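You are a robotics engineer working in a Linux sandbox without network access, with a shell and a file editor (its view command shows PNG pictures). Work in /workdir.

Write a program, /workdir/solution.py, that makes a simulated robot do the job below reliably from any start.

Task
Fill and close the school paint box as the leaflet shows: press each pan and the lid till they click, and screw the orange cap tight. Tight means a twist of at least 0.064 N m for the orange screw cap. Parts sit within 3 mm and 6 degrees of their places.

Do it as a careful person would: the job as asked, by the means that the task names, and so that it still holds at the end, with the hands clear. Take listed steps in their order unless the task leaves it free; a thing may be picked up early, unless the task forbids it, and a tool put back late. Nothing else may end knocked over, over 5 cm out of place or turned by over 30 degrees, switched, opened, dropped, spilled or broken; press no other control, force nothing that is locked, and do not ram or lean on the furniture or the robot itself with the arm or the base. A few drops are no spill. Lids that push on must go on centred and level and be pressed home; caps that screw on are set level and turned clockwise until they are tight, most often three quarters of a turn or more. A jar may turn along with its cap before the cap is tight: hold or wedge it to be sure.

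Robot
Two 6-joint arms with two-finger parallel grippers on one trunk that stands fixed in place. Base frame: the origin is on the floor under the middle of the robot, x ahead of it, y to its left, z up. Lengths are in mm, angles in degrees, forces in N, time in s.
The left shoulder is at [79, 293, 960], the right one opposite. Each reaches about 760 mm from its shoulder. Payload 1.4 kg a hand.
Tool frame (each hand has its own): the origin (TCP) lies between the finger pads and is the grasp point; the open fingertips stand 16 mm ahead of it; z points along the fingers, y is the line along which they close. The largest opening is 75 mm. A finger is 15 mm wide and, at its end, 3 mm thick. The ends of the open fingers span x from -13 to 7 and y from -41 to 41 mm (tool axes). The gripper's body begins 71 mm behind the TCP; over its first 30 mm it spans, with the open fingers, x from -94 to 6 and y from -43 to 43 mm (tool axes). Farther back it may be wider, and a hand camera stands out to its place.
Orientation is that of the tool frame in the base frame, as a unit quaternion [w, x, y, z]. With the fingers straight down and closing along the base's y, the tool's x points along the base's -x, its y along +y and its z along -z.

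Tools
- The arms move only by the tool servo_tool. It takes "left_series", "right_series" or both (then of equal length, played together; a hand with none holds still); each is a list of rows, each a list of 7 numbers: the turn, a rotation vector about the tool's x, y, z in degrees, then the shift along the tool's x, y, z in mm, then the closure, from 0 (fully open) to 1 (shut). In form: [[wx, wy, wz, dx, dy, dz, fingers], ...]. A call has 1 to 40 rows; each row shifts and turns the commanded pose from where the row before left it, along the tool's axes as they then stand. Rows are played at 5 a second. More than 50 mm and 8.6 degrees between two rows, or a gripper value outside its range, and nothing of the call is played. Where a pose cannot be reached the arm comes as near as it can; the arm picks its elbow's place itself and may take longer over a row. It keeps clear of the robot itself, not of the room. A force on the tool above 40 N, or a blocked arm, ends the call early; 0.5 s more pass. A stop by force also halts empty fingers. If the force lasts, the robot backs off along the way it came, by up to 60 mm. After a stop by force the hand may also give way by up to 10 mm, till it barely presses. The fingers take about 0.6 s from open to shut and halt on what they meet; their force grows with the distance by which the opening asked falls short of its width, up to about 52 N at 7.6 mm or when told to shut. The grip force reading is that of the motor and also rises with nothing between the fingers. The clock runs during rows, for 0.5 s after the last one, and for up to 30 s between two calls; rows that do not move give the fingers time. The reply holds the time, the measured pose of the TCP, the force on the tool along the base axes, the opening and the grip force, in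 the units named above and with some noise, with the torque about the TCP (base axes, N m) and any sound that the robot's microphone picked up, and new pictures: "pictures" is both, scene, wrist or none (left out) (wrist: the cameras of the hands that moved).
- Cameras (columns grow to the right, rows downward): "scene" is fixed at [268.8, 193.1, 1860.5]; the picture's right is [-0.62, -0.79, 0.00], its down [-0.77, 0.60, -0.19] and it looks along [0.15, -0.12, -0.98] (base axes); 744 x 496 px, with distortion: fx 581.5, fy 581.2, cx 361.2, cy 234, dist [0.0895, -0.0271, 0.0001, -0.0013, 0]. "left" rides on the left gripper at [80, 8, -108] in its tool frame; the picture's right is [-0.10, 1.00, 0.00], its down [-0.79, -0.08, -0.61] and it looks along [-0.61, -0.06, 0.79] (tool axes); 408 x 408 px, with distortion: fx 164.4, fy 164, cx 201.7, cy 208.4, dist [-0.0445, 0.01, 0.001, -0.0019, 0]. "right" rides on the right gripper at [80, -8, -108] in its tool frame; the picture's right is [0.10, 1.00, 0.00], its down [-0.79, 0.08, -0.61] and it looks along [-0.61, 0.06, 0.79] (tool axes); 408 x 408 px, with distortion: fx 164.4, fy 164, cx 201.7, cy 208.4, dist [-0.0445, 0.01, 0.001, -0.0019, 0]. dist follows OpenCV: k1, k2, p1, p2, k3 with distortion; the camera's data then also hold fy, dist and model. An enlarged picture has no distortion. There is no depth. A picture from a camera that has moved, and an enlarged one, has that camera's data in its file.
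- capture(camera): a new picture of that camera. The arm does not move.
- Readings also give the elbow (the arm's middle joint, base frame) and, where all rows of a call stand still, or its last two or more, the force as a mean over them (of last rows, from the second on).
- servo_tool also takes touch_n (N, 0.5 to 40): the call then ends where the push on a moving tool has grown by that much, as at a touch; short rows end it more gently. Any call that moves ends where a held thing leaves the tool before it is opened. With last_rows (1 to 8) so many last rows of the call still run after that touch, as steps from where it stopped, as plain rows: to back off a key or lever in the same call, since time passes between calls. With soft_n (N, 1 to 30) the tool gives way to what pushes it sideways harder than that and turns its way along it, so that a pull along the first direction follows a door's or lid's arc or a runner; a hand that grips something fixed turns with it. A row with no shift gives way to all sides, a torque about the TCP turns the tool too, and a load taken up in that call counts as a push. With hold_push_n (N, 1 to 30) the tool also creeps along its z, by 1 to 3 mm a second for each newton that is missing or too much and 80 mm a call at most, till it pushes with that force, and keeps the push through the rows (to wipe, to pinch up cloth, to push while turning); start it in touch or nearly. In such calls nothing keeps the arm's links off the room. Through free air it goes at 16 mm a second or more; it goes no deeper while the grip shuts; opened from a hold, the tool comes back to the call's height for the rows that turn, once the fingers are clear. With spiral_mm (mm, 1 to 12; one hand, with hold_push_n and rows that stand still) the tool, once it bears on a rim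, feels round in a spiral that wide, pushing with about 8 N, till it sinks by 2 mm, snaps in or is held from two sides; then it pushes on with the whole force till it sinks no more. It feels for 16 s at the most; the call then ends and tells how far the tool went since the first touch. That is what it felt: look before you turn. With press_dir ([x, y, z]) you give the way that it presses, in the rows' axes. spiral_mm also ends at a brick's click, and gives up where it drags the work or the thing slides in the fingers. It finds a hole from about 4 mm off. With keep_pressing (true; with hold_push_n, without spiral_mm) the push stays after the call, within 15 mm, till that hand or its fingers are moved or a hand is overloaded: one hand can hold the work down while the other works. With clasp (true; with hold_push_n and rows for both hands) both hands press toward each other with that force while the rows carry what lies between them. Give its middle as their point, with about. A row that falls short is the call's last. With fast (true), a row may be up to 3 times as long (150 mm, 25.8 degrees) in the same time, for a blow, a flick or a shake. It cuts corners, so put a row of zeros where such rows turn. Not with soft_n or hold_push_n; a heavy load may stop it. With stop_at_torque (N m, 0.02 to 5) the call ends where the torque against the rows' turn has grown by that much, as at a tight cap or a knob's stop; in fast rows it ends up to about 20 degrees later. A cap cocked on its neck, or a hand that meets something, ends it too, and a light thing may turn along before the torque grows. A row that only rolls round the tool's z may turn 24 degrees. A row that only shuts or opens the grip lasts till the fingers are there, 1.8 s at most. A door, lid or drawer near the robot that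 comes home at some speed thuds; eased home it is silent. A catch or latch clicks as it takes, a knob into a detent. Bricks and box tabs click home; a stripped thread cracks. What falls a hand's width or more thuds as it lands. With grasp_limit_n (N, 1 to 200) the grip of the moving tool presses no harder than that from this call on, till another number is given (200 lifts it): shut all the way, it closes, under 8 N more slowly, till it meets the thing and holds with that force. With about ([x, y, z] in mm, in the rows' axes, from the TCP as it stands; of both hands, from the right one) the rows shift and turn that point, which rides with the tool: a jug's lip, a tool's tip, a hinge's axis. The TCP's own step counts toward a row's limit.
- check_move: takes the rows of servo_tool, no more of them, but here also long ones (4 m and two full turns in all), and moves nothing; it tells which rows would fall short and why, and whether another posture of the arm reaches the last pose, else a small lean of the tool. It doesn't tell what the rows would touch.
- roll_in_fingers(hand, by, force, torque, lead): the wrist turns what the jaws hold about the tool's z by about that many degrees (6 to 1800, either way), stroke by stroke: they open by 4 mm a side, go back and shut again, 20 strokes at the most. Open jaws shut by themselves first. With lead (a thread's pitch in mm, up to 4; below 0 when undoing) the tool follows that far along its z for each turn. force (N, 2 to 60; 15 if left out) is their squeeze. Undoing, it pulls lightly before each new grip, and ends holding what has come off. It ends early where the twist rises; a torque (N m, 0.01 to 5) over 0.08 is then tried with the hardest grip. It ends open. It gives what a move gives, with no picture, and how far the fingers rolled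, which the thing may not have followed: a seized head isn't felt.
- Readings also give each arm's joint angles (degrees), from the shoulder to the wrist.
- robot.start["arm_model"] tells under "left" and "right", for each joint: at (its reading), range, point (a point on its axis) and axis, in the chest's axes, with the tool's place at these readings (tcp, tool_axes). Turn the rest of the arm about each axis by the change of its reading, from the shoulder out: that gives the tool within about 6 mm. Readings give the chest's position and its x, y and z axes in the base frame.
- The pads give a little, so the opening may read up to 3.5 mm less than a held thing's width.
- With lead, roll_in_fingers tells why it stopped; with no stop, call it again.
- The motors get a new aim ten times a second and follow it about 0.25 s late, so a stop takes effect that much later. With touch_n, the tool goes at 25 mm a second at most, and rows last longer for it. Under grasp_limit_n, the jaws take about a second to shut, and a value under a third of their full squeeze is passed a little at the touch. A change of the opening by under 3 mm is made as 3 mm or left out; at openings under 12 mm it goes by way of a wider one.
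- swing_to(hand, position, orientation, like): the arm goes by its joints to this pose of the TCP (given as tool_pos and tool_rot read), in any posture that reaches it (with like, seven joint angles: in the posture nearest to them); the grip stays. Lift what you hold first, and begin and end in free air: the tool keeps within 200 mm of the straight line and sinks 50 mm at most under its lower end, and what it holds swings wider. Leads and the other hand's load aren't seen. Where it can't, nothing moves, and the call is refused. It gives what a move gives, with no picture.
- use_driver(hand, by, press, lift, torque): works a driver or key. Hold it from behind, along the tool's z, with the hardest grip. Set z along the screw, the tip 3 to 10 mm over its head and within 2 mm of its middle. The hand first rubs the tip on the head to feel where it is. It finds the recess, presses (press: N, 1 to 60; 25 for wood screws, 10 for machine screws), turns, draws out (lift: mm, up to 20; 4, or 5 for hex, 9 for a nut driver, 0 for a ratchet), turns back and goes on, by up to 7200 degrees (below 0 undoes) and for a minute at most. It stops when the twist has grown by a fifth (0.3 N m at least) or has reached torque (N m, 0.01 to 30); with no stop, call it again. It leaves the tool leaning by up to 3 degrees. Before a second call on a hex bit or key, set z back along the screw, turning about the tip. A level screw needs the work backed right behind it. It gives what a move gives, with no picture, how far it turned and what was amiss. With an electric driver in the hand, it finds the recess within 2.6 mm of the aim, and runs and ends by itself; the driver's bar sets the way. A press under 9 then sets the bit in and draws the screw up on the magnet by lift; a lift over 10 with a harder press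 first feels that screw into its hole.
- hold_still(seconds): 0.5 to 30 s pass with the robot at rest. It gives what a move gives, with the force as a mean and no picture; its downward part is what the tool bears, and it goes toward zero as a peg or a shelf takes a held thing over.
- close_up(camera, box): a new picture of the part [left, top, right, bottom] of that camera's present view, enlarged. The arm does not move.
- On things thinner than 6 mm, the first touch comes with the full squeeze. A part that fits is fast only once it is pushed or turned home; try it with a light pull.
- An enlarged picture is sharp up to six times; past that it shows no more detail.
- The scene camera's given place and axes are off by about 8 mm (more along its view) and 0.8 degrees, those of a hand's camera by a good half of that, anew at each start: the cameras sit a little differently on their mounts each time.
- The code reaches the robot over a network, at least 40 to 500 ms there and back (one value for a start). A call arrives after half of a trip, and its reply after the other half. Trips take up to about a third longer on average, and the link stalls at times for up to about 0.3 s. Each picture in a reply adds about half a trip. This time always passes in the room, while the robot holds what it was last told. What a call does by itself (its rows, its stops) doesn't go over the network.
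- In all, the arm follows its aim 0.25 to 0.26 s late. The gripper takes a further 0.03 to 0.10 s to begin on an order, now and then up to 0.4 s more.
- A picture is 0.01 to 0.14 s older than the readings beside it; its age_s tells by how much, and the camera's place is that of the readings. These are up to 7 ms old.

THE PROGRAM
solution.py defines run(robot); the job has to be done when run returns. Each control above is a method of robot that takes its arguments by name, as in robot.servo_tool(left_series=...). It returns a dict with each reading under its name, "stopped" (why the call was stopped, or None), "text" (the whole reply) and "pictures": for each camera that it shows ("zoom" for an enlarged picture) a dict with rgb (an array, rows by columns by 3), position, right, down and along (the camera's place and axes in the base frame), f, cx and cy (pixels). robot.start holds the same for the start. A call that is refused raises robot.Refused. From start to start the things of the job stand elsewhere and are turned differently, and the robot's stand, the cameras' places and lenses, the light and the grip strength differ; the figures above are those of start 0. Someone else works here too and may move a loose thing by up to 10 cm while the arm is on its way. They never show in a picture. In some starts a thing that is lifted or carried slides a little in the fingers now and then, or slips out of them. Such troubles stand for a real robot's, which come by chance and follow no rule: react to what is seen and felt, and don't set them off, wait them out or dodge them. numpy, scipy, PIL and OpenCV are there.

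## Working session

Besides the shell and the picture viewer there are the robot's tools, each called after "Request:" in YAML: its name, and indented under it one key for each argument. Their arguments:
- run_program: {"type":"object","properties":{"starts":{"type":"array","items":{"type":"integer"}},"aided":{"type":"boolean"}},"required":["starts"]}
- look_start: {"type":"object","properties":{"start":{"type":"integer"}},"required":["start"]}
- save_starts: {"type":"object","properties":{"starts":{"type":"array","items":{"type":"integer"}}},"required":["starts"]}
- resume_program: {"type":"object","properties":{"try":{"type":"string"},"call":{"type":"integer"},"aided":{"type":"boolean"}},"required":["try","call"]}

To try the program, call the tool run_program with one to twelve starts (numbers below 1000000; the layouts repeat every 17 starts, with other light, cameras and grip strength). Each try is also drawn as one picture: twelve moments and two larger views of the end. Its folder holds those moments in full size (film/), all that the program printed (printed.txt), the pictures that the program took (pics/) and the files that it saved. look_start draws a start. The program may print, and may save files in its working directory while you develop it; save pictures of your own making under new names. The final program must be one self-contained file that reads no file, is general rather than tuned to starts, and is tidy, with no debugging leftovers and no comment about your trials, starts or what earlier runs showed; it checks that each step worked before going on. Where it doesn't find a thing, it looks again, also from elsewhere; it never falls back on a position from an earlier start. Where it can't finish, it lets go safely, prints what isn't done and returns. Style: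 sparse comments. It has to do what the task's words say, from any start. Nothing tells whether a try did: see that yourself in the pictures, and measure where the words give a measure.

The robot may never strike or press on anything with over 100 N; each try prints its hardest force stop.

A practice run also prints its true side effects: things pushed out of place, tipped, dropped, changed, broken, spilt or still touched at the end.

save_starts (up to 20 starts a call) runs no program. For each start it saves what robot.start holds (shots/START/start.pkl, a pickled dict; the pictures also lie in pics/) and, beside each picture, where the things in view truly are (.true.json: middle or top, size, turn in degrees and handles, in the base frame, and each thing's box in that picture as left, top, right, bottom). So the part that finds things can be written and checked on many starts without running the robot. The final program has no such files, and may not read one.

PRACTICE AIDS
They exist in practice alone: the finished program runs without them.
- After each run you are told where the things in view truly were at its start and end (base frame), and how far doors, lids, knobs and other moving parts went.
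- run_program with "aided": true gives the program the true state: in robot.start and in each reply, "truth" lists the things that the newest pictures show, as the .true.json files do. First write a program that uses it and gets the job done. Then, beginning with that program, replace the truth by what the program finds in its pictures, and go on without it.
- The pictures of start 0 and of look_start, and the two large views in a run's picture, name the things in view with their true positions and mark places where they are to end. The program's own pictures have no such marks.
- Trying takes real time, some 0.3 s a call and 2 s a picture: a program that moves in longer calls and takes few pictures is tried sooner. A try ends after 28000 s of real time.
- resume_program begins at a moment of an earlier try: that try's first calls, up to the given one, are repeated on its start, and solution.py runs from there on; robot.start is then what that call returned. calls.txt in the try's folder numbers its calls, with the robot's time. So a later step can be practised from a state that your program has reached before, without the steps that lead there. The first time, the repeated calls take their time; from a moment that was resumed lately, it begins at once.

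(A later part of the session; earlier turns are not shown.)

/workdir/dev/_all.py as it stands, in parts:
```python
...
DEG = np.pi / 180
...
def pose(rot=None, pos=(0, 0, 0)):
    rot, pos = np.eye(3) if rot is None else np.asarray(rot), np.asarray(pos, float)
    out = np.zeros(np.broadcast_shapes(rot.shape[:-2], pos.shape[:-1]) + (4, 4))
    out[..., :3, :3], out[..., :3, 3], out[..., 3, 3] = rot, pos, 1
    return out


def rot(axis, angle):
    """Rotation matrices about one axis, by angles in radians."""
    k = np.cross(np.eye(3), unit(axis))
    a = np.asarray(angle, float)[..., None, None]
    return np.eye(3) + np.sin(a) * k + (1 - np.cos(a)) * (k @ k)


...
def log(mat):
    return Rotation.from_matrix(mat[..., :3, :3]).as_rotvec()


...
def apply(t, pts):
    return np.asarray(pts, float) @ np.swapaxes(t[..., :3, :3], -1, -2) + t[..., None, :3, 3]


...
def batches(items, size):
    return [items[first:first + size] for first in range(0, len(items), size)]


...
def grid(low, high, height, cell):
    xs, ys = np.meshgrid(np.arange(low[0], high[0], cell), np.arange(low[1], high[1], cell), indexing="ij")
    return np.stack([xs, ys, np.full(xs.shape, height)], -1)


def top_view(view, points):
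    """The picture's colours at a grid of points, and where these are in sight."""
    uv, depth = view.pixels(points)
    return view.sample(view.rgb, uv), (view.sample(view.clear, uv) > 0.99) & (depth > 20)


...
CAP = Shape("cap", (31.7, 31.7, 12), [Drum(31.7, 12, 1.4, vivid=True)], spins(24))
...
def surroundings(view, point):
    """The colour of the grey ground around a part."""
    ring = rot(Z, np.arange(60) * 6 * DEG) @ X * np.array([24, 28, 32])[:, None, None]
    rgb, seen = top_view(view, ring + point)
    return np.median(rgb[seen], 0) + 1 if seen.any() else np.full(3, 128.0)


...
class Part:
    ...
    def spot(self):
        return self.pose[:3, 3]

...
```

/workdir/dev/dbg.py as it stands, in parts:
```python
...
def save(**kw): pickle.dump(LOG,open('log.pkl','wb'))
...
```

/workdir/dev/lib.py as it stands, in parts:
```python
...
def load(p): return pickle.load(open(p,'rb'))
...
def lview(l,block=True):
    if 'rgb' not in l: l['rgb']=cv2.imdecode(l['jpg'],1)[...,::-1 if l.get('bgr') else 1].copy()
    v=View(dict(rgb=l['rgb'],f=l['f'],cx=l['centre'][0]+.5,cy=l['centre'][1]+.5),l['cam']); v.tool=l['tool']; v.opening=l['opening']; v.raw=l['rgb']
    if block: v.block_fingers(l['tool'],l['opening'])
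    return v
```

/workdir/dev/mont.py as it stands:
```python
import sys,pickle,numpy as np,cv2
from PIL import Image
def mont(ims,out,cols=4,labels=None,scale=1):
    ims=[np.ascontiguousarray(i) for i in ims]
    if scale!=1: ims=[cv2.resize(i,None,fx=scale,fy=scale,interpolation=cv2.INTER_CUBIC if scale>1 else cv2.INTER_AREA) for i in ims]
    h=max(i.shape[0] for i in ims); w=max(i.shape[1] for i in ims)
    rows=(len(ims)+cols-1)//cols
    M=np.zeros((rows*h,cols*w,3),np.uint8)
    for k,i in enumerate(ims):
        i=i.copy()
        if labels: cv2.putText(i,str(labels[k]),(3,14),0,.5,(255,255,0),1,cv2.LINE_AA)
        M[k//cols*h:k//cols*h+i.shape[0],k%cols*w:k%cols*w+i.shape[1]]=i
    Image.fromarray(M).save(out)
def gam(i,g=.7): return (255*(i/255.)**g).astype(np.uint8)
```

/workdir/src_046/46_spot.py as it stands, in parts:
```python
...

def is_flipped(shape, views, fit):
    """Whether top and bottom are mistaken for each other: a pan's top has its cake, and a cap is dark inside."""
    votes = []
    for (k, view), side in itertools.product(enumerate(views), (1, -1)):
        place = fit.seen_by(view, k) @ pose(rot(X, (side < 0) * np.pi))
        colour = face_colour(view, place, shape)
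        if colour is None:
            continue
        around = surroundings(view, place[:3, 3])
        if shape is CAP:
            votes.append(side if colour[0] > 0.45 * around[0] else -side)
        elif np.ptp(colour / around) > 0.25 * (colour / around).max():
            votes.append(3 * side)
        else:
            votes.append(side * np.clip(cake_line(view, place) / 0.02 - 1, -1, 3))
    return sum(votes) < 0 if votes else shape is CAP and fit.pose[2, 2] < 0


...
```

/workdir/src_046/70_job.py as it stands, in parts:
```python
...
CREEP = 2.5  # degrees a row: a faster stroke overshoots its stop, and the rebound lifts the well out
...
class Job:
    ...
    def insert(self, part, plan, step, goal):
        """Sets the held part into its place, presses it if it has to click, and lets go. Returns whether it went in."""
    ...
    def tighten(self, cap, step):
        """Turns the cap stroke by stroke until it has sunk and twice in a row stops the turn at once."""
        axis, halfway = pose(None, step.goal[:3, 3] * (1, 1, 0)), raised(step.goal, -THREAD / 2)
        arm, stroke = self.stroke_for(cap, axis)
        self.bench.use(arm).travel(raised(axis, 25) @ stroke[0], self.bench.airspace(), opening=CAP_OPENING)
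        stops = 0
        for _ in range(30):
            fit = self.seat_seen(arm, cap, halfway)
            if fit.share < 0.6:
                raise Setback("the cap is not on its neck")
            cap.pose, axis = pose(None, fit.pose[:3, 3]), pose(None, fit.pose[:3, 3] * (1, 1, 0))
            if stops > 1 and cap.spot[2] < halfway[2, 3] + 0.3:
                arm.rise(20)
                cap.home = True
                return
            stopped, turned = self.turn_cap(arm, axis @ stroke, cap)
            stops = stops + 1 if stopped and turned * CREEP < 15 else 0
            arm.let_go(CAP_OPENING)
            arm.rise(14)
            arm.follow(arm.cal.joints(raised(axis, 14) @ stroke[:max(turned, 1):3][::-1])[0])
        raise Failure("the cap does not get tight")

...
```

```bash
cd /workdir && grep -n "turned\|seat cap" runs/047_start288/trace.txt | head -50; cat > dev/c1.py <<'E'
from lib import *
import glob
ims=[];rows=[]
def prof(v,T):
    out=[]
    if T[2,2]<0: T=T@pose(rot(X,np.pi))
    for r in np.arange(0,16,1.5):
        pts=apply(T,(rot(Z,np.arange(36)*10*DEG)@X)*r+6*Z)
        rgb,seen=top_view(v,pts[None]); out.append(np.median(rgb[0,:,0]))
    return np.array(out)/surroundings(v,T[:3,3])[0],T
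def crop(v,T):
    pts=apply(T,grid(np.array([-22,-22]),np.array([22,22]),6,0.25))
    rgb,seen=top_view(v,pts); return gam(rgb.clip(0,255))
for run in ['047_start297']+[f'046_start{k}' for k in range(300,312)]:
    L=load(f'runs/{run}/log.pkl'); n=0
    for i,l in enumerate(L):
        if l.get('shape')=='cap' and 'spot' in l:
            v=lview(l); p,T=prof(v,l['pose']); print(run,i,round(l['share'],2),p); ims.append(crop(v,T))
Image.fromarray(np.vstack([np.hstack(r+[0*r[0]]*(8-len(r))) for r in batches(ims,8)]).astype('u1')).save('pics/a.png')
E
python dev/c1.py
```

```text
500:[1209|327]    seat cap 1 0.95 50 [ 0.2 -0.2  0.6  0.   0.2 -0. ]
504:[1211|329]    seat cap 1 0.95 50 [ 0.6 -0.1  1.6 -0.1  0.4 -0. ]
506:[1242|330]   turned (False, 39) 30.9 [-2.2  0.4  1.1] [-1. -4.  9.]
509:[1250|332]    seat cap 1 0.95 50 [ 0.9 -0.5  1.7 -0.2  0.5 -0. ]
511:[1266|333]   turned (False, 0) 34.6 [ 1.1 -1.7 -0.3] [ 4.  0. -7.]
514:[1271|335]    seat cap 1 0.94 50 [ 0.6 -0.1  1.4 -0.3  0.4  0. ]
516:[1285|336]   turned (False, 0) 34.8 [-3.7  2.8 -0.7] [-4. -1. -3.]
519:[1290|338]    seat cap 1 0.94 50 [ 0.6 -0.4  1.4 -0.2  0.4 -0. ]
521:[1318|339]   turned (False, 39) 30.9 [-0.9  0.8  1.9] [-3. -6.  5.]
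524:[1325|341]    seat cap 1 0.95 50 [ 0.6 -0.2  1.2 -0.2  0.4 -0. ]
526:[1354|342]   turned (False, 39) 30.7 [-2.   1.   1.9] [ 0. -2.  4.]
529:[1361|344]    seat cap 1 0.94 50 [ 0.5 -0.3  0.6 -0.2  0.4 -0. ]
531:[1388|345]   turned (False, 39) 30.2 [-1.9  0.2  2.3] [-3. -6.  2.]
534:[1394|347]    seat cap 1 0.94 50 [ 0.5 -0.2  0.1 -0.3  0.6 -0. ]
536:[1422|348]   turned (False, 39) 29.8 [-1.   0.3  2.9] [-3.  0.  5.]
539:[1429|350]    seat cap 1 0.94 50 [ 0.4 -0.2 -0.3 -0.3  0.6 -0. ]
542:[1456|351]   turned (True, 28) 30.2 [ 2.6 -1.6  1.3] [ 2. -3.  3.]
545:[1462|353]    seat cap 1 0.95 50 [ 0.1  0.2 -0.9 -0.3  0.6  0. ]
548:[1475|354]   turned (True, 1) 30.9 [-2.3  1.4  0.9] [-3. -4.  6.]
551:[1480|356]    seat cap 1 0.95 50 [ 0.2  0.2 -0.8 -0.2  0.8  0. ]
554:[1496|357]   turned (True, 7) 30.1 [-2.4  2.3  1.3] [-4. -4.  5.]
557:[1501|359]    seat cap 1 0.95 50 [ 0.1  0.  -0.8 -0.2  0.6  0. ]
559:[1508|360]   turned (False, 0) 34.5 [ 1.9  0.2 -0.4] [-5.  8. -4.]
562:[1514|362]    seat cap 1 0.92 50 [ 0.2 -0.1 -0.7 -0.2  0.7  0. ]
565:[1534|363]   turned (True, 7) 29.9 [ 6.2 -5.  -0.5] [9. 1. 5.]
568:[1539|365]    seat cap 1 0.94 50 [ 0.1  0.  -0.9 -0.2  0.6  0. ]
571:[1554|366]   turned (True, 6) 29.9 [ 1.  -0.9  0.4] [-1.  1.  3.]
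574:[1559|368]    seat cap 1 0.94 50 [ 0.1 -0.  -0.7 -0.2  0.6  0. ]
577:[1574|369]   turned (True, 2) 30.8 [ 7.8 -5.1  0.4] [-1. 10. -6.]
580:[1579|371]    seat cap 1 0.95 50 [ 0.1 -0.  -0.9 -0.2  0.6  0. ]
583:[1591|372]   turned (True, 7) 29.9 [-4.3  2.6 -0.4] [-1. -3.  1.]
586:[1596|374]    seat cap 1 0.93 50 [-0.  -0.6 -1.  -0.2  0.4 -0. ]
589:[1615|375]   turned (True, 7) 29.9 [-1.3  1.2  0.5] [-2.  4.  4.]
592:[1620|377]    seat cap 1 0.95 50 [ 0.1  0.  -0.9 -0.3  0.7  0. ]
595:[1636|378]   turned (True, 1) 30.9 [-2.3  1.7 -0.4] [-2. -3.  0.]
598:[1640|380]    seat cap 1 0.94 50 [ 0.1 -0.1 -0.9 -0.3  0.6  0. ]
601:[1661|381]   turned (True, 7) 29.9 [-6.   4.8  0.6] [-6. -3.  0.]
604:[1666|383]    seat cap 1 0.95 50 [ 0.2  0.3 -0.7 -0.2  0.8  0. ]
607:[1687|384]   turned (True, 7) 29.8 [-4.2  1.7 -0.2] [ 1. -7.  5.]
610:[1692|386]    seat cap 1 0.95 50 [ 0.1  0.1 -0.9 -0.2  0.7  0. ]
613:[1711|387]   turned (True, 7) 29.8 [-0.6 -0.1  1.1] [-1.  1.  0.]
616:[1716|389]    seat cap 1 0.95 50 [ 0.2  0.1 -0.9 -0.2  0.7  0. ]
619:[1730|390]   turned (True, 1) 30.8 [-1.6  2.   0.3] [ 0. -2. -1.]
622:[1735|392]    seat cap 1 0.95 50 [ 0.1  0.2 -0.9 -0.2  0.7  0. ]
625:[1754|393]   turned (True, 7) 29.9 [ 6.1 -4.9  0.7] [ 6.  8. -5.]
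628:[1759|395]    seat cap 1 0.94 50 [ 0.1  0.1 -0.9 -0.2  0.7  0. ]
631:[1778|396]   turned (True, 7) 29.8 [ 6.3 -3.7  0.2] [ 2.  8. -6.]
634:[1784|398]    seat cap 1 0.95 50 [-0.1  0.4 -1.  -0.2  0.6  0. ]
637:[1800|399]   turned (True, 7) 30.0 [ 2.8 -2.1  1. ] [4. 0. 8.]
640:[1805|401]    seat cap 1 0.95 50 [ 0.2  0.  -0.9 -0.2  0.7  0. ]
047_start297 64 0.97 [1.43 1.44 1.44 1.45 1.45 1.45 1.45 1.45 1.45 1.44 1.4 ]
047_start297 65 0.97 [1.55 1.56 1.57 1.56 1.57 1.57 1.57 1.57 1.57 1.56 1.42]
047_start297 387 0.81 [2.65 2.61 2.57 2.48 2.4  2.27 2.1  1.87 1.61 2.79 3.24]
047_start297 389 0.81 [2.19 2.19 2.19 2.2  2.03 1.92 1.75 1.78 1.89 2.91 2.73]
047_start297 536 0.93 [1.19 1.2  1.16 1.11 1.05 0.98 0.91 0.82 0.79 1.25 1.43]
047_start297 537 0.93 [1.1  1.06 1.07 1.03 0.98 0.9  0.84 0.74 0.77 1.06 1.37]
047_start297 682 0.93 [1.1  1.09 1.08 1.05 1.   0.93 0.86 0.78 0.73 1.32 1.43]
047_start297 683 0.93 [1.13 1.11 1.09 1.04 0.98 0.91 0.81 0.78 0.84 1.14 1.4 ]
047_start297 755 0.92 [1.27 1.26 1.23 1.19 1.1  1.   0.93 0.87 0.8  1.33 1.47]
047_start297 756 0.92 [1.25 1.23 1.23 1.18 1.15 1.05 0.89 0.89 0.92 1.3  1.59]
047_start297 826 0.92 [1.24 1.25 1.23 1.17 1.09 1.02 0.94 0.9  0.88 1.27 1.52]
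047_start297 827 0.92 [1.21 1.22 1.18 1.17 1.11 1.06 0.9  0.83 0.85 1.19 1.61]
047_start297 968 0.86 [1.26 1.28 1.26 1.22 1.18 1.11 1.04 0.9  0.76 1.29 1.58]
047_start297 969 0.86 [1.16 1.15 1.16 1.14 1.1  1.02 0.94 0.86 0.88 1.24 1.58]
047_start297 1047 0.91 [1.24 1.22 1.21 1.18 1.12 1.03 0.95 0.91 0.84 1.29 1.57]
047_start297 1048 0.91 [1.15 1.16 1.15 1.13 1.06 1.   0.88 0.81 0.83 1.19 1.58]
047_start297 1124 0.94 [1.27 1.25 1.22 1.18 1.12 1.05 0.97 0.92 0.84 1.31 1.61]
047_start297 1125 0.94 [1.14 1.17 1.14 1.12 1.08 1.   0.89 0.81 0.82 1.17 1.56]
047_start297 1198 0.97 [1.09 1.07 1.06 1.03 0.99 0.93 0.86 0.79 0.73 1.3  1.44]
047_start297 1199 0.97 [1.15 1.13 1.11 1.09 1.03 0.97 0.86 0.79 0.82 1.17 1.46]
047_start297 1271 0.97 [1.07 1.06 1.05 1.03 1.   0.96 0.89 0.82 0.76 1.33 1.43]
047_start297 1272 0.97 [1.15 1.14 1.11 1.09 1.04 0.97 0.86 0.78 0.83 1.21 1.47]
047_start297 1342 0.87 [1.26 1.26 1.23 1.19 1.14 1.06 0.97 0.92 0.91 1.25 1.58]
047_start297 1343 0.87 [1.2  1.19 1.19 1.12 1.1  1.04 0.94 0.84 0.85 1.14 1.58]
047_start297 1423 0.89 [1.27 1.25 1.24 1.2  1.15 1.12 1.01 0.91 0.86 1.26 1.54]
047_start297 1424 0.89 [1.16 1.13 1.14 1.1  1.06 1.01 0.86 0.84 0.85 1.25 1.55]
047_start297 1498 0.96 [1.08 1.06 1.05 1.02 1.01 0.94 0.87 0.81 0.75 1.34 1.44]
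047_start297 1499 0.96 [1.14 1.13 1.12 1.09 1.05 1.01 0.9  0.82 0.83 1.16 1.46]
047_start297 1569 0.96 [1.06 1.07 1.05 1.03 1.   0.95 0.86 0.8  0.74 1.31 1.45]
047_start297 1570 0.96 [1.16 1.12 1.1  1.08 1.05 0.96 0.85 0.8  0.83 1.15 1.46]
047_start297 1652 0.97 [1.21 1.2  1.16 1.14 1.09 1.01 0.91 0.82 0.77 1.29 1.48]
047_start297 1653 0.97 [1.11 1.08 1.03 0.94 0.88 0.76 0.73 0.72 0.75 1.36 1.6 ]
047_start297 1729 0.98 [1.08 1.07 1.06 1.03 0.99 0.95 0.86 0.81 0.74 1.31 1.42]
047_start297 1730 0.98 [1.14 1.12 1.1  1.08 1.05 0.97 0.87 0.8  0.83 1.25 1.43]
047_start297 1812 0.95 [1.2  1.2  1.18 1.15 1.08 0.99 0.95 0.87 0.81 1.16 1.52]
047_start297 1813 0.95 [1.16 1.15 1.11 1.1  1.06 0.97 0.88 0.78 0.81 1.15 1.5 ]
046_start300 62 0.99 [1.53 1.54 1.54 1.54 1.53 1.53 1.53 1.53 1.53 1.53 1.45]
046_start300 63 0.99 [1.51 1.51 1.51 1.51 1.51 1.51 1.51 1.51 1.5  1.5  1.48]
046_start301 64 0.99 [1.49 1.49 1.49 1.5  1.49 1.49 1.5  1.5  1.5  1.51 1.51]
046_start301 65 0.99 [1.51 1.52 1.51 1.52 1.51 1.51 1.51 1.52 1.51 1.5  1.45]
046_start302 64 0.98 [1.46 1.46 1.46 1.46 1.46 1.46 1.46 1.46 1.46 1.46 1.43]
046_start302 65 0.98 [1.5  1.5  1.49 1.49 1.49 1.49 1.49 1.49 1.49 1.49 1.4 ]
046_start303 62 0.99 [1.49 1.5  1.5  1.49 1.49 1.49 1.49 1.5  1.5  1.5  1.42]
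046_start303 63 0.99 [1.54 1.53 1.53 1.54 1.53 1.53 1.53 1.53 1.53 1.52 1.45]
046_start304 62 0.97 [1.58 1.57 1.57 1.57 1.57 1.57 1.57 1.56 1.57 1.57 1.5 ]
046_start304 63 0.97 [1.56 1.58 1.57 1.57 1.57 1.57 1.57 1.56 1.56 1.56 1.42]
046_start305 64 0.97 [1.47 1.47 1.47 1.46 1.46 1.46 1.47 1.46 1.47 1.48 1.47]
046_start305 65 0.97 [1.55 1.55 1.55 1.55 1.56 1.55 1.56 1.55 1.55 1.56 1.47]
046_start306 62 0.95 [1.46 1.5  1.5  1.49 1.49 1.49 1.5  1.5  1.5  1.5  1.45]
046_start306 63 0.95 [1.59 1.56 1.57 1.57 1.58 1.57 1.57 1.57 1.56 1.56 1.4 ]
046_start307 62 0.94 [1.22 1.24 1.24 1.23 1.23 1.23 1.23 1.23 1.23 1.23 1.18]
046_start307 63 0.94 [1.39 1.4  1.4  1.4  1.4  1.4  1.39 1.4  1.39 1.4  1.36]
046_start308 62 0.96 [1.57 1.57 1.57 1.58 1.57 1.57 1.57 1.58 1.58 1.58 1.46]
046_start308 63 0.96 [1.62 1.62 1.63 1.63 1.62 1.63 1.62 1.63 1.63 1.63 1.55]
046_start309 64 0.98 [1.57 1.57 1.58 1.58 1.57 1.57 1.57 1.57 1.57 1.57 1.48]
046_start309 65 0.98 [1.46 1.46 1.45 1.45 1.44 1.44 1.44 1.46 1.45 1.44 1.37]
046_start310 62 0.97 [1.53 1.55 1.54 1.54 1.54 1.54 1.55 1.55 1.54 1.55 1.5 ]
046_start310 63 0.97 [1.57 1.57 1.58 1.58 1.58 1.58 1.58 1.58 1.58 1.57 1.48]
046_start311 62 0.98 [1.55 1.57 1.57 1.57 1.57 1.58 1.57 1.58 1.58 1.57 1.52]
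046_start311 63 0.98 [1.58 1.57 1.58 1.58 1.58 1.59 1.59 1.59 1.59 1.6  1.41]
```

View /workdir/pics/a.png

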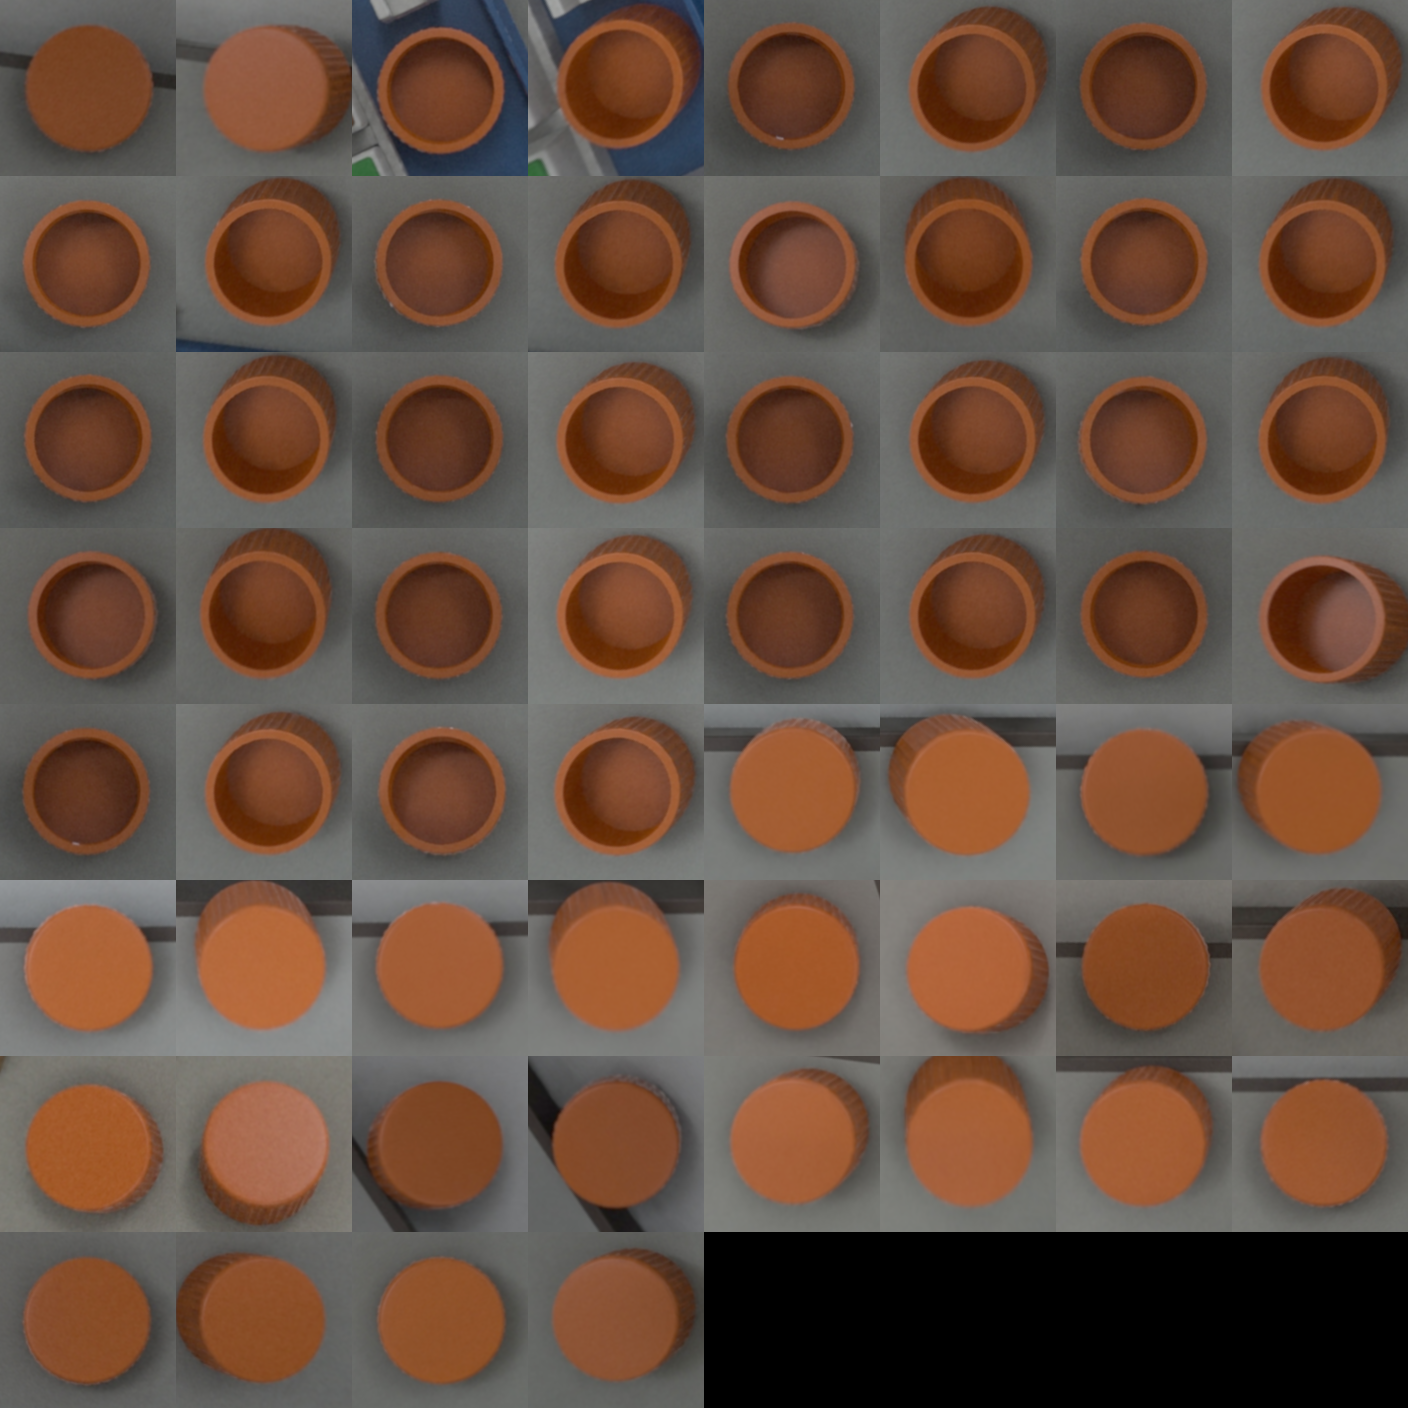

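```bash
cd /workdir && cat > /tmp/e.py <<'E'
import sys
sys.path.insert(0,'dev'); from ed import *
sub('src/46_spot.py','''def is_flipped(shape, views, fit):
    """Whether top and bottom are mistaken for each other: a pan's top has its cake, and a cap is dark inside."""''','''def looks_hollow(view, place):
    """Whether the top of a cap in this pose is darker inside than on its rim."""
    rings = rot(Z, np.arange(36) * 10 * DEG) @ X * np.array([11, 14.3])[:, None, None] + CAP.half[2] * Z
    inside, rim = np.median(top_view(view, apply(place, rings))[0][..., 0], 1)
    return inside < 0.82 * rim


def is_flipped(shape, views, fit):
    """Whether top and bottom are mistaken for each other: a pan's top has its cake, and a cap's bottom is hollow."""''')
sub('src/46_spot.py','''            votes.append(side if colour[0] > 0.45 * around[0] else -side)''','''            votes.append(-side if looks_hollow(view, place) else side)''')
sub('src/70_job.py','''        """Turns the cap stroke by stroke until it has sunk and twice in a row stops the turn at once."""''','''        """Turns the cap stroke by stroke until it has sunk and the twist has stopped several strokes in a row early."""''')
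sub('src/70_job.py','''            if stops > 1 and cap.spot[2]''','''            if stops >= 2 and cap.spot[2]''')
sub('src/70_job.py','''            stops = stops + 1 if stopped and turned * CREEP < 15 else 0
''','''            if stopped and turned * CREEP < 30:
                stops += 1 if turned * CREEP < 15 else 0.5
            elif turned:
                stops = 0
''')
E
python /tmp/e.py; grep -n "identify\|well" runs/047_start292/trace.txt | head -30;  awk -F'[[|]' '$2>=0' runs/047_start292/trace.txt | grep -n -A28 "^\[[0-9|]*\] plan" | head -70
```

```text
11:[60|13]  scan 12 ['pan', 'pan', 'pan', 'pan', 'pan', 'pan', 'pan', 'pan', 'pan', 'pan', 'pan', 'pan', 'well', 'cap', 'brush', 'eraser', 'dabber', 'lid']
22:[137|39]   identify [  71.2 -373.8    5. ] ('pan', 0.95, array([  68. , -376.3,    7.5]), 1)
23:[145|41]   identify [-152.5 -365.     5. ] ('pan', 0.93, array([-153.9, -366. ,    8.9]), 0)
24:[151|43]   identify [-176.2 -315.     5. ] ('pan', 0.9, array([-177.6, -313.2,   -3.6]), 0)
25:[158|45]   identify [ 108.8 -295.     5. ] ('pan', 0.81, array([ 106.6, -302. ,    6.9]), 1)
26:[167|47]   identify [  56.2 -273.8    5. ] ('pan', 0.86, array([  54.6, -274.1,    8.1]), 0)
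27:[174|49]   identify [ -16.2 -268.8    5. ] ('pan', 0.93, array([ -16.7, -269.6,    8.8]), 1)
28:[180|51]   identify [ -56.2 -255.     5. ] ('pan', 0.91, array([ -56.7, -255.7,    8.2]), 1)
29:[187|53]   identify [ -98.8 -217.5    5. ] ('pan', 0.94, array([-100.2, -217.5,    7.9]), 1)
30:[193|55]   identify [  57.5 -200.     5. ] ('pan', 0.9, array([  55.3, -204.7,    7. ]), 1)
31:[200|57]   identify [-146.2 -185.     5. ] ('pan', 0.91, array([-146.4, -187.6,    7.8]), 0)
32:[207|59]   identify [   6.2 -176.2    5. ] ('pan', 0.77, array([   6.5, -178.7,    8. ]), 0)
33:[214|61]   identify [ -51.2 -175.     5. ] ('pan', 0.86, array([ -50.6, -178.2,    7.1]), 1)
34:[226|63]   identify [128.8  46.2   5. ] ('well', 0.64, array([122.4,  56. ,  11.6]), 1)
35:[236|65]   identify [-138.8   56.2    5. ] ('cap', 0.98, array([-138. ,   57.8,    7.5]), 1)
36:[244|67]   identify [-172.5  301.2    5. ] ('dabber', 0.95, array([-173.1,  303.3,    2.5]), 154)
37:[254|69]   identify [-93.8 433.8   5. ] ('eraser', 0.87, array([-91.8, 435. ,   2.9]), 18)
45:[286|73]  look_again well [118.3  57.2  12.4]
46:[291|75]   identify [118.3  57.2   6. ] None
47:[291|75]  scan 1 ['well']
49:[295|77]  scan 2 ['well']
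52:[320|83]   identify [134.5  59.7   5. ] ('well', 0.65, array([159.7,  56.4,   0.3]), 2)
54:[326|83]  look_again well [159.6  56.4   0.3]
55:[331|85]   identify [159.6  56.4   6. ] ('well', 0.62, array([158.1,  58. ,   1.4]), 2)
57:[336|85]  look_again well [158.1  58.    1.4]
58:[341|87]   identify [158.1  58.    6. ] ('well', 0.66, array([158.1,  55.8,   1. ]), 2)
60:[345|87]  look_again well [158.1  55.8   1. ]
61:[350|89]   identify [158.1  55.8   6. ] ('well', 0.61, array([158.2,  57.9,   1.7]), 2)
63:[356|89]  look_again well [158.2  57.9   1.7]
64:[360|91]   identify [158.2  57.9   6. ] ('well', 0.65, array([158.3,  55.6,   1. ]), 3)
38:[254|69] plan left at [122.4  56.   11.6] w 34.0 tilt 52 cost 15.2 g [-1.6 17.7 10. ] askew 10 margin 6
39-[261|70]    track find<take 0.69 80 [-0.8 -0.4  1.3  0.4 -0.4  0.3] open 48.1
40-[267|71]    track find<take 0.67 79 [-1.9 -0.2  0.1 -1.7 -1.2 -0.8] open 48.1
41-[273|72]    track find<take 0.73 77 [-5.6  8.5  0.1  3.9  2.1  7.3] open 48.1
42-[279|73]    track find<take 0.66 69 [ 1.6 -4.8 -0.3 -0.5  0.4  0.3] open 48.1
43-[282|73]   let_go 48.0 [-3.2  1.4  0.7] [-2.  0.  0.] at [102.4  71.9  27.8] yaw -28 w 0.0
44-[284|73] ** SETBACK 0 the fingers missed the part transfer clear_away persist
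45-[286|73]  look_again well [118.3  57.2  12.4]
46-[291|75]   identify [118.3  57.2   6. ] None
47-[291|75]  scan 1 ['well']
48-[295|76]    box l True 0.97 669 [0.8 0.6 0.1 0.  0.  0.1]
49-[295|77]  scan 2 ['well']
50-[298|78]    box l True 0.98 479 [ 1.3  1.2  0.3  0.1 -0.   0.2]
51-[308|80]    box r True 0.97 636 [-0.4 -0.4 -0.4 -0.   0.1  0. ]
52-[320|83]   identify [134.5  59.7   5. ] ('well', 0.65, array([159.7,  56.4,   0.3]), 2)
53-[320|83] ** SETBACK 0 no hand can take the part to its place take transfer clear_away
54-[326|83]  look_again well [159.6  56.4   0.3]
55-[331|85]   identify [159.6  56.4   6. ] ('well', 0.62, array([158.1,  58. ,   1.4]), 2)
56-[331|85] ** SETBACK 0 no hand can take the part to its place take transfer clear_away
57-[336|85]  look_again well [158.1  58.    1.4]
58-[341|87]   identify [158.1  58.    6. ] ('well', 0.66, array([158.1,  55.8,   1. ]), 2)
59-[341|87] ** SETBACK 0 no hand can take the part to its place take transfer clear_away
60-[345|87]  look_again well [158.1  55.8   1. ]
61-[350|89]   identify [158.1  55.8   6. ] ('well', 0.61, array([158.2,  57.9,   1.7]), 2)
62-[350|89] ** SETBACK 0 no hand can take the part to its place take transfer clear_away
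63-[356|89]  look_again well [158.2  57.9   1.7]
64-[360|91]   identify [158.2  57.9   6. ] ('well', 0.65, array([158.3,  55.6,   1. ]), 3)
65-[360|91] ** SETBACK 0 no hand can take the part to its place take transfer clear_away
66-[367|91]  look_again well [158.3  55.6   1. ]
```

```bash
cd /workdir && for r in runs/046_start309 runs/04[0-5]_start{258,275,241,224,207}; do [ -f $r/trace.txt ] && echo $r && grep -m1 -A14 "^\[[0-9|]*\] plan" $r/trace.txt; done; cat src/45_search.py | sed -n 60,144p; cat src/55_grasp.py
```

```text
runs/046_start309
[209|69] plan left at [122.1  56.   11.4] w 34.0 tilt 51 cost 14.8 g [-1.6 15.4  8.2] askew 10 margin 4
[216|70]    track find<take 0.74 85 [-1.2  0.   0.8 -1.3 -2.2  0.1] open 48.1
[220|71]    track find<take 0.77 62 [-2.1  1.8  0.2  0.   0.3  2.7] open 48.1
[224|72]    track find<take 0.9 62 [-3.8  0.8  0.1  0.9  1.1  0.9] open 48.1
[226|73]    track find<take 0.72 64 [-3.6  1.8  0.3 -0.1 -0.5  3. ] open 48.1
[230|74]    slid? 0.62 72 [ 0.1 -0.2 -3.  -0.   2.   0.1]
[230|74]    hold take 0.69 76 1 [ 0.5 -0.3 -3.6  0.2  1.7 -0.3] open 33.5
[230|74]  taken 33.5 paint []
[230|74]  bring put_down [-112.   -78.    36.6] tilt 54 up [0. 0. 1.]
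[232|75]    slid? 0.79 74 [-1.7 -0.3  2.  -0.2 -0.   0.1]
[232|75]    hold bring 0.75 76 2 [-0.1 -0.1  0.1 -0.1  0.1  0.2] open 33.5
[236|75]   let_go 50.0 [-0.3  0.6  2.2] [ 1.  2. -2.] at [-121.1  -72.7   19. ] yaw -30 w 33.5
[242|75] ===== white pan cpu 23 [183, 170]
[242|75] plan right at [   6.1 -178.4    8.6] w 22.0 tilt 15 cost 10.4 g [-0.  3. 13.] askew 0 margin 19
[251|76]    track find<take 0.92 76 [ 0.6 -0.3  0.1  0.1  0.3  0.1] open 35.9
runs/040_start258
[236|69] plan left at [121.8  56.7  12. ] w 34.0 tilt 51 cost 14.6 g [-1.6 15.3  8.2] askew 10 margin 4
[243|70]    track find<take 0.64 80 [-1.1  0.2  0.8  0.8  0.3  0.1] open 47.9
[247|71]    track find<take 0.68 67 [-2.2 -0.3 -0.3 -2.3 -2.3  0.9] open 47.9
[252|72]    track find<take 0.76 73 [-6.6  6.7  0.3  1.   0.5  8.8] open 47.9
[257|73]    track find<take 0.56 64 [ 2.4 -1.8  0.4 -1.  -1.4  4.1] open 47.9
[261|74]    slid? 0.54 76 [ 0.6 -0.4 -1.8  0.6  1.2 -1. ]
[261|74]    hold take 0.64 77 1 [ 0.9 -0.6 -2.3  1.   1.3 -1.6] open 34.2
[261|74]  taken 34.2 paint []
[261|74]  bring put_down [-112.   -78.    36.6] tilt 55 up [0. 0. 1.]
[265|75]    slid? 0.66 75 [ 0.5 -0.2 -0.8  0.1 -0.1 -0.2]
[265|75]    hold bring 0.64 77 2 [ 0.1 -0.1 -0.2  0.1 -0.  -0.2] open 34.2
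[270|75]   let_go 50.0 [-1.7  0.5  2.4] [0. 1. 0.] at [-121.7  -73.    24.4] yaw -30 w 34.2
[275|75] ===== white pan cpu 24 [185, 174]
[275|75] plan right at [   6.  -177.5    8.6] w 22.0 tilt 15 cost 10.4 g [ 0.  3. 13.] askew 0 margin 19
[285|76]    track find<take 0.89 76 [ 1.  -0.8  0.1  0.   0.4  0. ] open 36.1
runs/044_start275
[217|69] plan left at [122.3  56.1  11.1] w 34.0 tilt 51 cost 15.2 g [-1.6 17.7 10. ] askew 10 margin 6
[223|70]    track find<take 0.64 91 [-2.5 -0.2  1.6 -1.1 -1.4 -0.5] open 48.0
[226|71]    track find<take 0.72 73 [ 0.7  0.3  0.4 -0.2 -1.  -0.6] open 48.0
[229|72]    track find<take 0.75 65 [-0.6  2.2 -0.6 -1.3 -0.7  2.4] open 48.0
[234|73]    track find<take 0.82 74 [-8.   5.5  0.2  2.6  2.2  6.4] open 48.0
[237|74]    slid? 0.63 65 [-0.4 -0.2 -1.2  0.1  0.1 -0.3]
[237|74]    hold take 0.62 65 1 [-0.  -0.2 -1.7  0.1  0.  -0.3] open 33.0
[237|74]  taken 33.0 paint []
[237|74]  bring put_down [-112.   -84.    36.6] tilt 56 up [0. 0. 1.]
[241|75]    slid? 0.7 65 [-0.2 -0.6  0.3 -0.2  0.2 -0.4]
[241|75]    hold bring 0.7 65 2 [-0.4 -0.1  0.6  0.   0.1 -0.2] open 33.0
[246|75]   let_go 50.0 [-2.3  2.1  3.5] [4. 0. 6.] at [-115.4  -82.2   22.4] yaw -30 w 33.0
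[251|75] ===== white pan cpu 25 [185, 171]
[251|75] plan right at [   6.5 -177.5    8.4] w 22.0 tilt 15 cost 10.5 g [ 0.  3. 13.] askew 0 margin 19
[261|76]    track find<take 0.9 76 [ 0.3 -1.   0.7  0.1  0.4  0.1] open 36.1
runs/040_start241
[230|69] plan left at [121.1  56.8  12. ] w 34.0 tilt 51 cost 14.3 g [-1.6 15.3  8.2] askew 10 margin 5
[237|70]    track find<take 0.65 80 [-1.1  0.6  0.8  1.4  0.4  0.3] open 48.0
[242|71]    track find<take 0.69 73 [-1.  -1.4  0.1 -2.7 -2.2 -0.1] open 48.0
[247|72]    track find<take 0.79 74 [-5.3  8.  -0.6  1.8  1.6  6.9] open 48.0
[251|73]    track find<take 0.61 63 [ 2.  -4.4  0.2  2.3 -0.4  1.3] open 48.0
[254|74]    slid? 0.65 65 [-1.1 -0.3 -1.7  0.4 -2.1 -0.4]
[254|74]    hold take 0.72 81 1 [-1.2 -0.5 -1.3  0.4 -0.6 -0.5] open 33.9
[254|74]  taken 33.9 paint []
[254|74]  bring put_down [-112.   -78.    36.6] tilt 53 up [0. 0. 1.]
[258|75]    slid? 0.76 80 [ 2.1 -0.4 -2.3 -0.5 -0.6  0.2]
[258|75]    hold bring 0.68 80 2 [ 1.1  0.  -1.3 -0.  -0.3  0.2] open 33.9
[264|75]   let_go 50.0 [-2.1  1.2  0.1] [ 1. -1.  1.] at [-123.   -72.    19.7] yaw -30 w 33.9
[270|75] ===== white pan cpu 24 [184, 172]
[270|75] plan right at [   6.2 -177.9    7.8] w 22.0 tilt 15 cost 10.6 g [ 0.  3. 13.] askew 0 margin 17
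[279|76]    track find<take 0.93 76 [ 0.2 -1.1  0.7  0.4  0.3  0.1] open 36.0
runs/040_start224
[216|69] plan left at [122.4  55.9  11.6] w 34.0 tilt 51 cost 15.1 g [-1.6 15.4  8.2] askew 10 margin 4
[223|70]    track find<take 0.69 80 [-1.7  0.3  1.3 -2.6  1.  -0.8] open 48.1
[225|71]    track find<take 0.79 69 [-1.5  2.6 -0.1  1.1 -2.7  0.3] open 48.1
[228|72]    track find<take 0.87 74 [-7.7  6.5 -0.2  2.6 -0.4  8.9] open 48.1
[233|73]    track find<take 0.78 64 [-0.5 -0.3  0.5  0.1  0.7 11.3] open 48.1
[236|74]    slid? 0.71 81 [-0.1 -0.1  0.   0.3 -0.3 -0.3]
[236|74]    hold take 0.71 81 1 [ 0.  -0.  -0.1  0.3 -0.3 -0.3] open 35.0
[236|74]  taken 35.0 paint []
[236|74]  bring put_down [-124.   -36.    38.8] tilt 46 up [-0.   0.1  1. ]
[240|75]    slid? 0.68 82 [-0.4  0.1  0.6  0.5 -0.  -0.6]
[240|75]    hold bring 0.67 79 2 [ 0.  -0.1 -0.1  0.3 -0.  -0.4] open 35.0
[245|75]   let_go 50.0 [-0.8  1.4  2.6] [4. 3. 0.] at [-133.9  -31.7   23.9] yaw -30 w 35.0
[250|75] ===== white pan cpu 23 [180, 172]
[250|75] plan right at [   6.9 -178.8    8.3] w 22.0 tilt 15 cost 10.5 g [ 0.  3. 13.] askew 0 margin 19
[260|76]    track find<take 0.91 76 [ 0.1 -0.   0.5  0.   0.4  0.2] open 35.9
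runs/040_start207
[214|69] plan left at [121.8  55.7  11.9] w 34.0 tilt 52 cost 14.7 g [-1.6 15.3  8.2] askew 10 margin 5
[221|70]    track find<take 0.77 91 [-1.6 -1.5  0.8 -1.4 -1.9 -0.2] open 48.0
[224|71]    track find<take 0.75 66 [ 0.5 -0.3  0.4 -0.5  0.1  0.5] open 48.0
[227|72]    track find<take 0.9 56 [-3.7  2.6 -0.2  1.5  1.6  1.8] open 48.0
[232|73]    track find<take 0.75 66 [-1.7  1.8  0.5  2.4  0.8  2.5] open 48.0
[235|74]    slid? 0.78 80 [-1.5 -0.  -1.1 -0.1 -0.   0.1]
[235|74]    hold take 0.78 79 1 [-1.4 -0.  -1.2 -0.2  0.   0.1] open 33.0
[235|74]  taken 33.0 paint []
[235|74]  bring put_down [-112.   -78.    36.6] tilt 54 up [0. 0. 1.]
[239|75]    hold bring 0.78 75 2 [ 0.9  0.  -1.   0.1 -0.4 -0.1] open 33.0
[244|75]   let_go 50.0 [-0.2  0.4  1.9] [ 7.  5. -1.] at [-120.8  -74.2   19.3] yaw -30 w 33.0
[250|75] ===== white pan cpu 23 [185, 169]
[250|75] plan right at [   6.6 -178.     8.5] w 22.0 tilt 15 cost 10.4 g [ 0.  3. 13.] askew 0 margin 18
[259|76]    track find<take 0.96 76 [-0.   0.5 -0.4  0.3  0.4  0.1] open 35.8
[264|77]    track find<take 0.88 76 [ 1.  -2.   0.4  0.1 -0.2 -0.1] open 35.8
        return [np.concatenate(each) for each in zip(*(self.match(sketch, some, reach) for some in batches(orientations, 300)))]

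    def match(self, sketch, orientations, reach):
        points, along, _, _, _, seen = sketch.outline((self.eye - self.point) @ orientations)
        frames = np.swapaxes(orientations, 1, 2) @ np.c_[self.axes.T, self.ahead]
        order = np.argsort(~seen, 1, kind="stable")[:, :seen.sum(1).max()]
        points, along = (np.take_along_axis(v, order[..., None], 1) @ frames for v in (points, along))
        seen = np.take_along_axis(seen, order, 1) * norm(along[..., :2])
        cells = points[..., :2] / (1 + points[..., 2:] / self.distance) / self.CELL + self.SIZE / 2
        ways = np.round(np.arctan2(along[..., 0], -along[..., 1]) / np.pi * self.WAYS).astype(int) % self.WAYS
        steps = np.arange(-(reach // 1.5), reach // 1.5 + 1).astype(int) * 2
        shifts = np.array([s for s in itertools.product(steps, steps) if norm(s) * self.CELL <= reach])
        index = (ways * self.SIZE ** 2 + cells.round() @ (self.SIZE, 1)).astype(np.int32)
        weights = seen.astype(np.float32)
        scores = np.array([(self.maps.take(index + s, mode="clip") * weights).sum(1) for s in shifts @ (self.SIZE, 1)])
        return scores.max(0), shifts[scores.argmax(0)] * self.CELL @ self.axes


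@functools.cache
def orientations_of(sketch):
    """All ways in which a part can lie, and a factor that favours the flat ones."""
    flat = turned_up(np.r_[np.eye(3), -np.eye(3)], 7.5)
    every = np.r_[flat, turned_up(sphere(230), 360 / 27)]
    kept = distinct(every, sketch.turns, 5 * DEG)
    return every[kept], 1 + 0.08 * (kept < len(flat))


SKETCHES = {shape: Shape(shape.name, 2 * shape.half, pieces, turns) for shape, pieces, turns in (
    (PAN, [Block((21.5, 31.5, 14.2), 1, 0, 4.5)], ANY_WAY_UP),
    (WELL, [Block((34, 34, 18), 3.9, -3.65, 5), Drum(24, 7.3, 0.3, 9, 5), Mouth(21.3, 12.65, 1, 5)], spins(4)),
    (DABBER, [Block((36, 26, 18), 2.8, 0, 4.5)], ANY_WAY_UP),
    (ERASER, [Block((40, 18, 15), 2, 0, 4.5)], ANY_WAY_UP),
    (CAP, [Drum(31.7, 12, 1.4, 0, 4)], spins(24) + [turn @ rot(X, np.pi) for turn in spins(24)]))}


def search(shape, views, patches, reach=9.0):
    """The best fit of a shape that lies any way up near the patches' point."""
    sketch = SKETCHES[shape]
    ways, favour = orientations_of(sketch)
    scores, shifts = map(np.array, zip(*(patch.scan(sketch, ways, reach) for patch in patches)))
    order, fits = np.argsort(-scores.sum(0) * favour), []
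    axes = np.array([patch.axes for patch in patches])
    for k in order[distinct(ways[order], sketch.turns, 20 * DEG, 5)]:
        seen = np.einsum("vij,vj->vi", axes, shifts[:, k])
        shift = np.linalg.lstsq(np.r_[axes.reshape(-1, 3), 0.15 * np.eye(3)], np.r_[seen.ravel(), 0, 0, 0])[0]
        rest = np.array([(s - a.T @ a @ shift) @ v.cam[:3, :2] for s, a, v in zip(shifts[:, k], axes, views)])
        for flip in (np.eye(3), rot(X, np.pi))[:1 + (shape is PAN)]:
            fits.append(Fit(shape.edges, views, pose(ways[k] @ flip, patches[0].point + shift), sigmas(5, 10),
                            (2.5, 1.5, 1, 0.7), slack=1.5, shifts=rest))
    return max(fits, key=lambda fit: fit.merit)


def unhidden(shape, terrain, held=False):
    """A model that gives those edges of a shape that the terrain does not hide. A held one is posed in tool axes."""
    def model(view, place):
        edges, closing = shape.edges(view, place), place[1, :3]
        edges.points = edges.points - held * shape.squash * np.outer(edges.points @ closing, closing)
        points, eye = apply(view.frame @ place, edges.points), apply(view.frame, [view.eye])
        path = points[:, None] + unit(eye - points)[:, None] * np.arange(2, 75, 3)[:, None]
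        return edges[terrain.clearance(path) > 0]
    return model


def seat_fit(shape, terrain, views, place):
    """How well a part shows right at a place, going only by those of its edges whose look is known."""
    def model(view, _):
        edges = unhidden(shape, terrain)(view, place)
        return edges[edges.sign != 0]
    return Fit(model, views, place, sigmas((0.7, 0.7, 1.2), 1.2), (3, 2, 1.5, 1, 0.7))


def track(shape, view, place, spread, axis, model, reach=12):
    """Finds a part near where it was, when it may have shifted, and turned a little about an axis."""
    reaches = (4, 3, 2, 1, 0.7) if shape in SKETCHES else (9, 6, 4, 3, 2, 1)
    fits = [Fit(model, [view], place, spread, reaches)]
    if fits[0].share < 0.85:
        if shape in SKETCHES:
            ways = rot(axis, np.arange(-24, 25, 6) * DEG) @ place[:3, :3]
            scores, shifts = Patch(view, place[:3, 3]).scan(SKETCHES[shape], ways, reach)
            starts = [pose(ways[k], place[:3, 3] + shifts[k]) for k in np.argsort(-scores)[:2]]
        else:
            starts = [moved(place, (0, 0, 0, *axis * angle * DEG)) for angle in (-18, -12, -6, 6, 12, 18)]
            starts += [moved(place, way * reach * 0.7) for way in spins(6) @ view.cam[:3, 0]]
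        fits += [Fit(model, [view], start, 2 * spread, reaches, place) for start in starts]
    return max(fits, key=lambda fit: fit.merit)


# ---------------------------------------------------------------- ways to hold a part

PAD = np.array([(x, 0, z) for z in np.arange(TIP - 0.5, 3, -1.0) for x in np.arange(-16, 6, 1.0)
                if np.interp(-z, -FINGER[:, 0], FINGER[:, 1]) < x < 5])
NIP = np.array([0, 0, TIP - 4.5])
TURN_STEP = 7.5
YAWS, TILTS = np.arange(-180, 180, 15), np.arange(-37.5, 53, TURN_STEP)
RESTS = turned_up(np.r_[np.eye(3), -np.eye(3)], 15)  # row 6 * yaw + face


def tightness(clearance):
    return np.where(clearance > 1, 2 * np.exp(-(np.maximum(clearance, 1) - 1) / 1.5), np.inf)


def settling(shape, up):
    """For directions in a part's frame that point up: the face that ends on top, and a cost for the fall onto it."""
    reach = np.sort(abs(up) / shape.half, -1)
    axis = (abs(up) / shape.half).argmax(-1)
    face = axis + 3 * (np.take_along_axis(up, axis[..., None], -1)[..., 0] < 0)
    slope, tall = reach[..., 1] / reach[..., 2], shape.half[axis] / shape.half.min()
    gentle = (slope < 0.56) & (tall < 2.7) & (abs(up) @ shape.half < shape.half[axis] + 12.5)
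    return face, np.where(gentle, 3 * slope + 0.5 * (tall - 1), np.inf), slope < 0.01


class Grasps:
    """Tool poses in a part's frame that pinch its body, with the width held and a cost for a poor hold.

    The stances are the pairs of a grasp and a tilt of the hand with which the part can be put on flat ground.
    """

    def __init__(self, shape):
        rows = [row for face in shape.pieces[0].faces() for row in self.pinches(shape, *face)]
        self.tools, self.widths, self.costs = map(np.array, zip(*rows))
        self.kinds = np.array([np.argmax(angle_between(RESTS, rest, shape.turns) < DEG) for rest in RESTS], np.uint8)
        hands, holds = facing(0, TILTS), inv(self.tools)
        turns = hands @ holds[:, None, :3, :3]
        face, fall, level = settling(shape, turns[..., 2, :])
        hull = np.concatenate(shape.hulls)
        lowest = np.concatenate([(apply(some, hull) @ hands[:, 2].T).min(1) for some in batches(holds, 300)])
        cost = fall + tightness((hand_points(30) @ hands[:, 2].T).min(0) - lowest)
        self.grasp, self.tilt = pairs = np.nonzero(np.isfinite(cost))
        self.stance_costs, self.level = cost[pairs].astype(np.float32), level[pairs]
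        faces, nearest = face[pairs], np.zeros(len(self.grasp), int)
        for k in range(6):
            nearest[faces == k] = k + 6 * np.einsum("pij,rij->pr", turns[pairs][faces == k], RESTS[k::6]).argmax(1)
        self.rests = self.kinds[(nearest + 6 * YAWS[:, None] // 15) % len(RESTS)]

    @staticmethod
    def pinches(shape, axis, width, flat):
        close, u, v = np.roll(np.eye(3), -axis, 0)
        spots = [0 * X] + [way * k for way in (u, v, -u, -v) for k in abs(way) @ flat - np.arange(-1, 8, 1.5) if k > 1]
        sides = (1,) if (shape.turns @ close @ close).min() < -0.99 else (1, -1)
        hand = hand_points(width)
        for side, angle in itertools.product(sides, np.arange(0, 360, TURN_STEP) * DEG):
            ahead = rot(close, angle) @ u
            turn = np.c_[np.cross(side * close, ahead), side * close, ahead]
            for spot in spots + [-ahead * k for k in (-3, 2, 5, 8, 11)]:
                pad = (PAD - NIP) @ turn.T + spot
                touch = np.clip((flat - abs(pad)).min(1) / 2 + 0.5, 0, 1)
                middle = touch @ pad / max(touch.sum(), 1)
                cost = 3 * max(0, 1 - touch.sum() / min(90, 2 * (flat @ u) * (flat @ v))) + norm(middle[:2]) / 8
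                if cost < 2.6:
                    tool = pose(turn, shape.pieces[0].centre + spot - turn @ NIP)
                    points = apply(tool, hand)
                    if not any((abs(points - piece.centre) < piece.half + (1, 1, 3)).all(1).any() for piece in shape.solids[1:]):
                        yield tool, width, cost


grasps_of = functools.cache(Grasps)


def way_out(tool):
    """The direction nearest to straight up in which the open fingers can leave a part."""
    closing = tool[..., :3, 1]
    return unit(Z - closing * closing[..., 2:])


def backed(tool, distance):
    return pose(tool[..., :3, :3], tool[..., :3, 3] + distance * way_out(tool))


def strain(arm, tools, widths, terrain, gaps, spare=0.0):
    """The cost of having the tool at these poses: infinite if out of reach or if the hand does not fit in.

    The hand has to fit with the jaws opened past the widths by each of the gaps but the last, which is only wished for.
    """
    layout = tools.shape[:-2]
    tools, widths = tools.reshape(-1, 4, 4), np.broadcast_to(widths, layout).ravel()
    cost = np.full(len(tools), np.inf)
    for width in np.unique(widths):
        hands = [hand_points(min(width + extra, OPEN)) for extra in gaps]
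        for some in batches(np.flatnonzero((widths == width) & (tools[:, 2, 2] < -0.5)), 500):
            margin = arm.room(tools[some])[1] - spare
            some, margin = some[margin > 0], margin[margin > 0]
            *needed, wished = (terrain.clearance(apply(tools[some], hand)) for hand in hands)
            cost[some] = (tightness(np.min(needed, 0)) + np.minimum(tightness(wished) / 2, 1.2) + 2 * np.exp(-margin / 5)
                          + 2 * (1 + tools[some, 2, 2]) + 4 * abs(tools[some, 2, 1]))
    return cost.reshape(layout)
```

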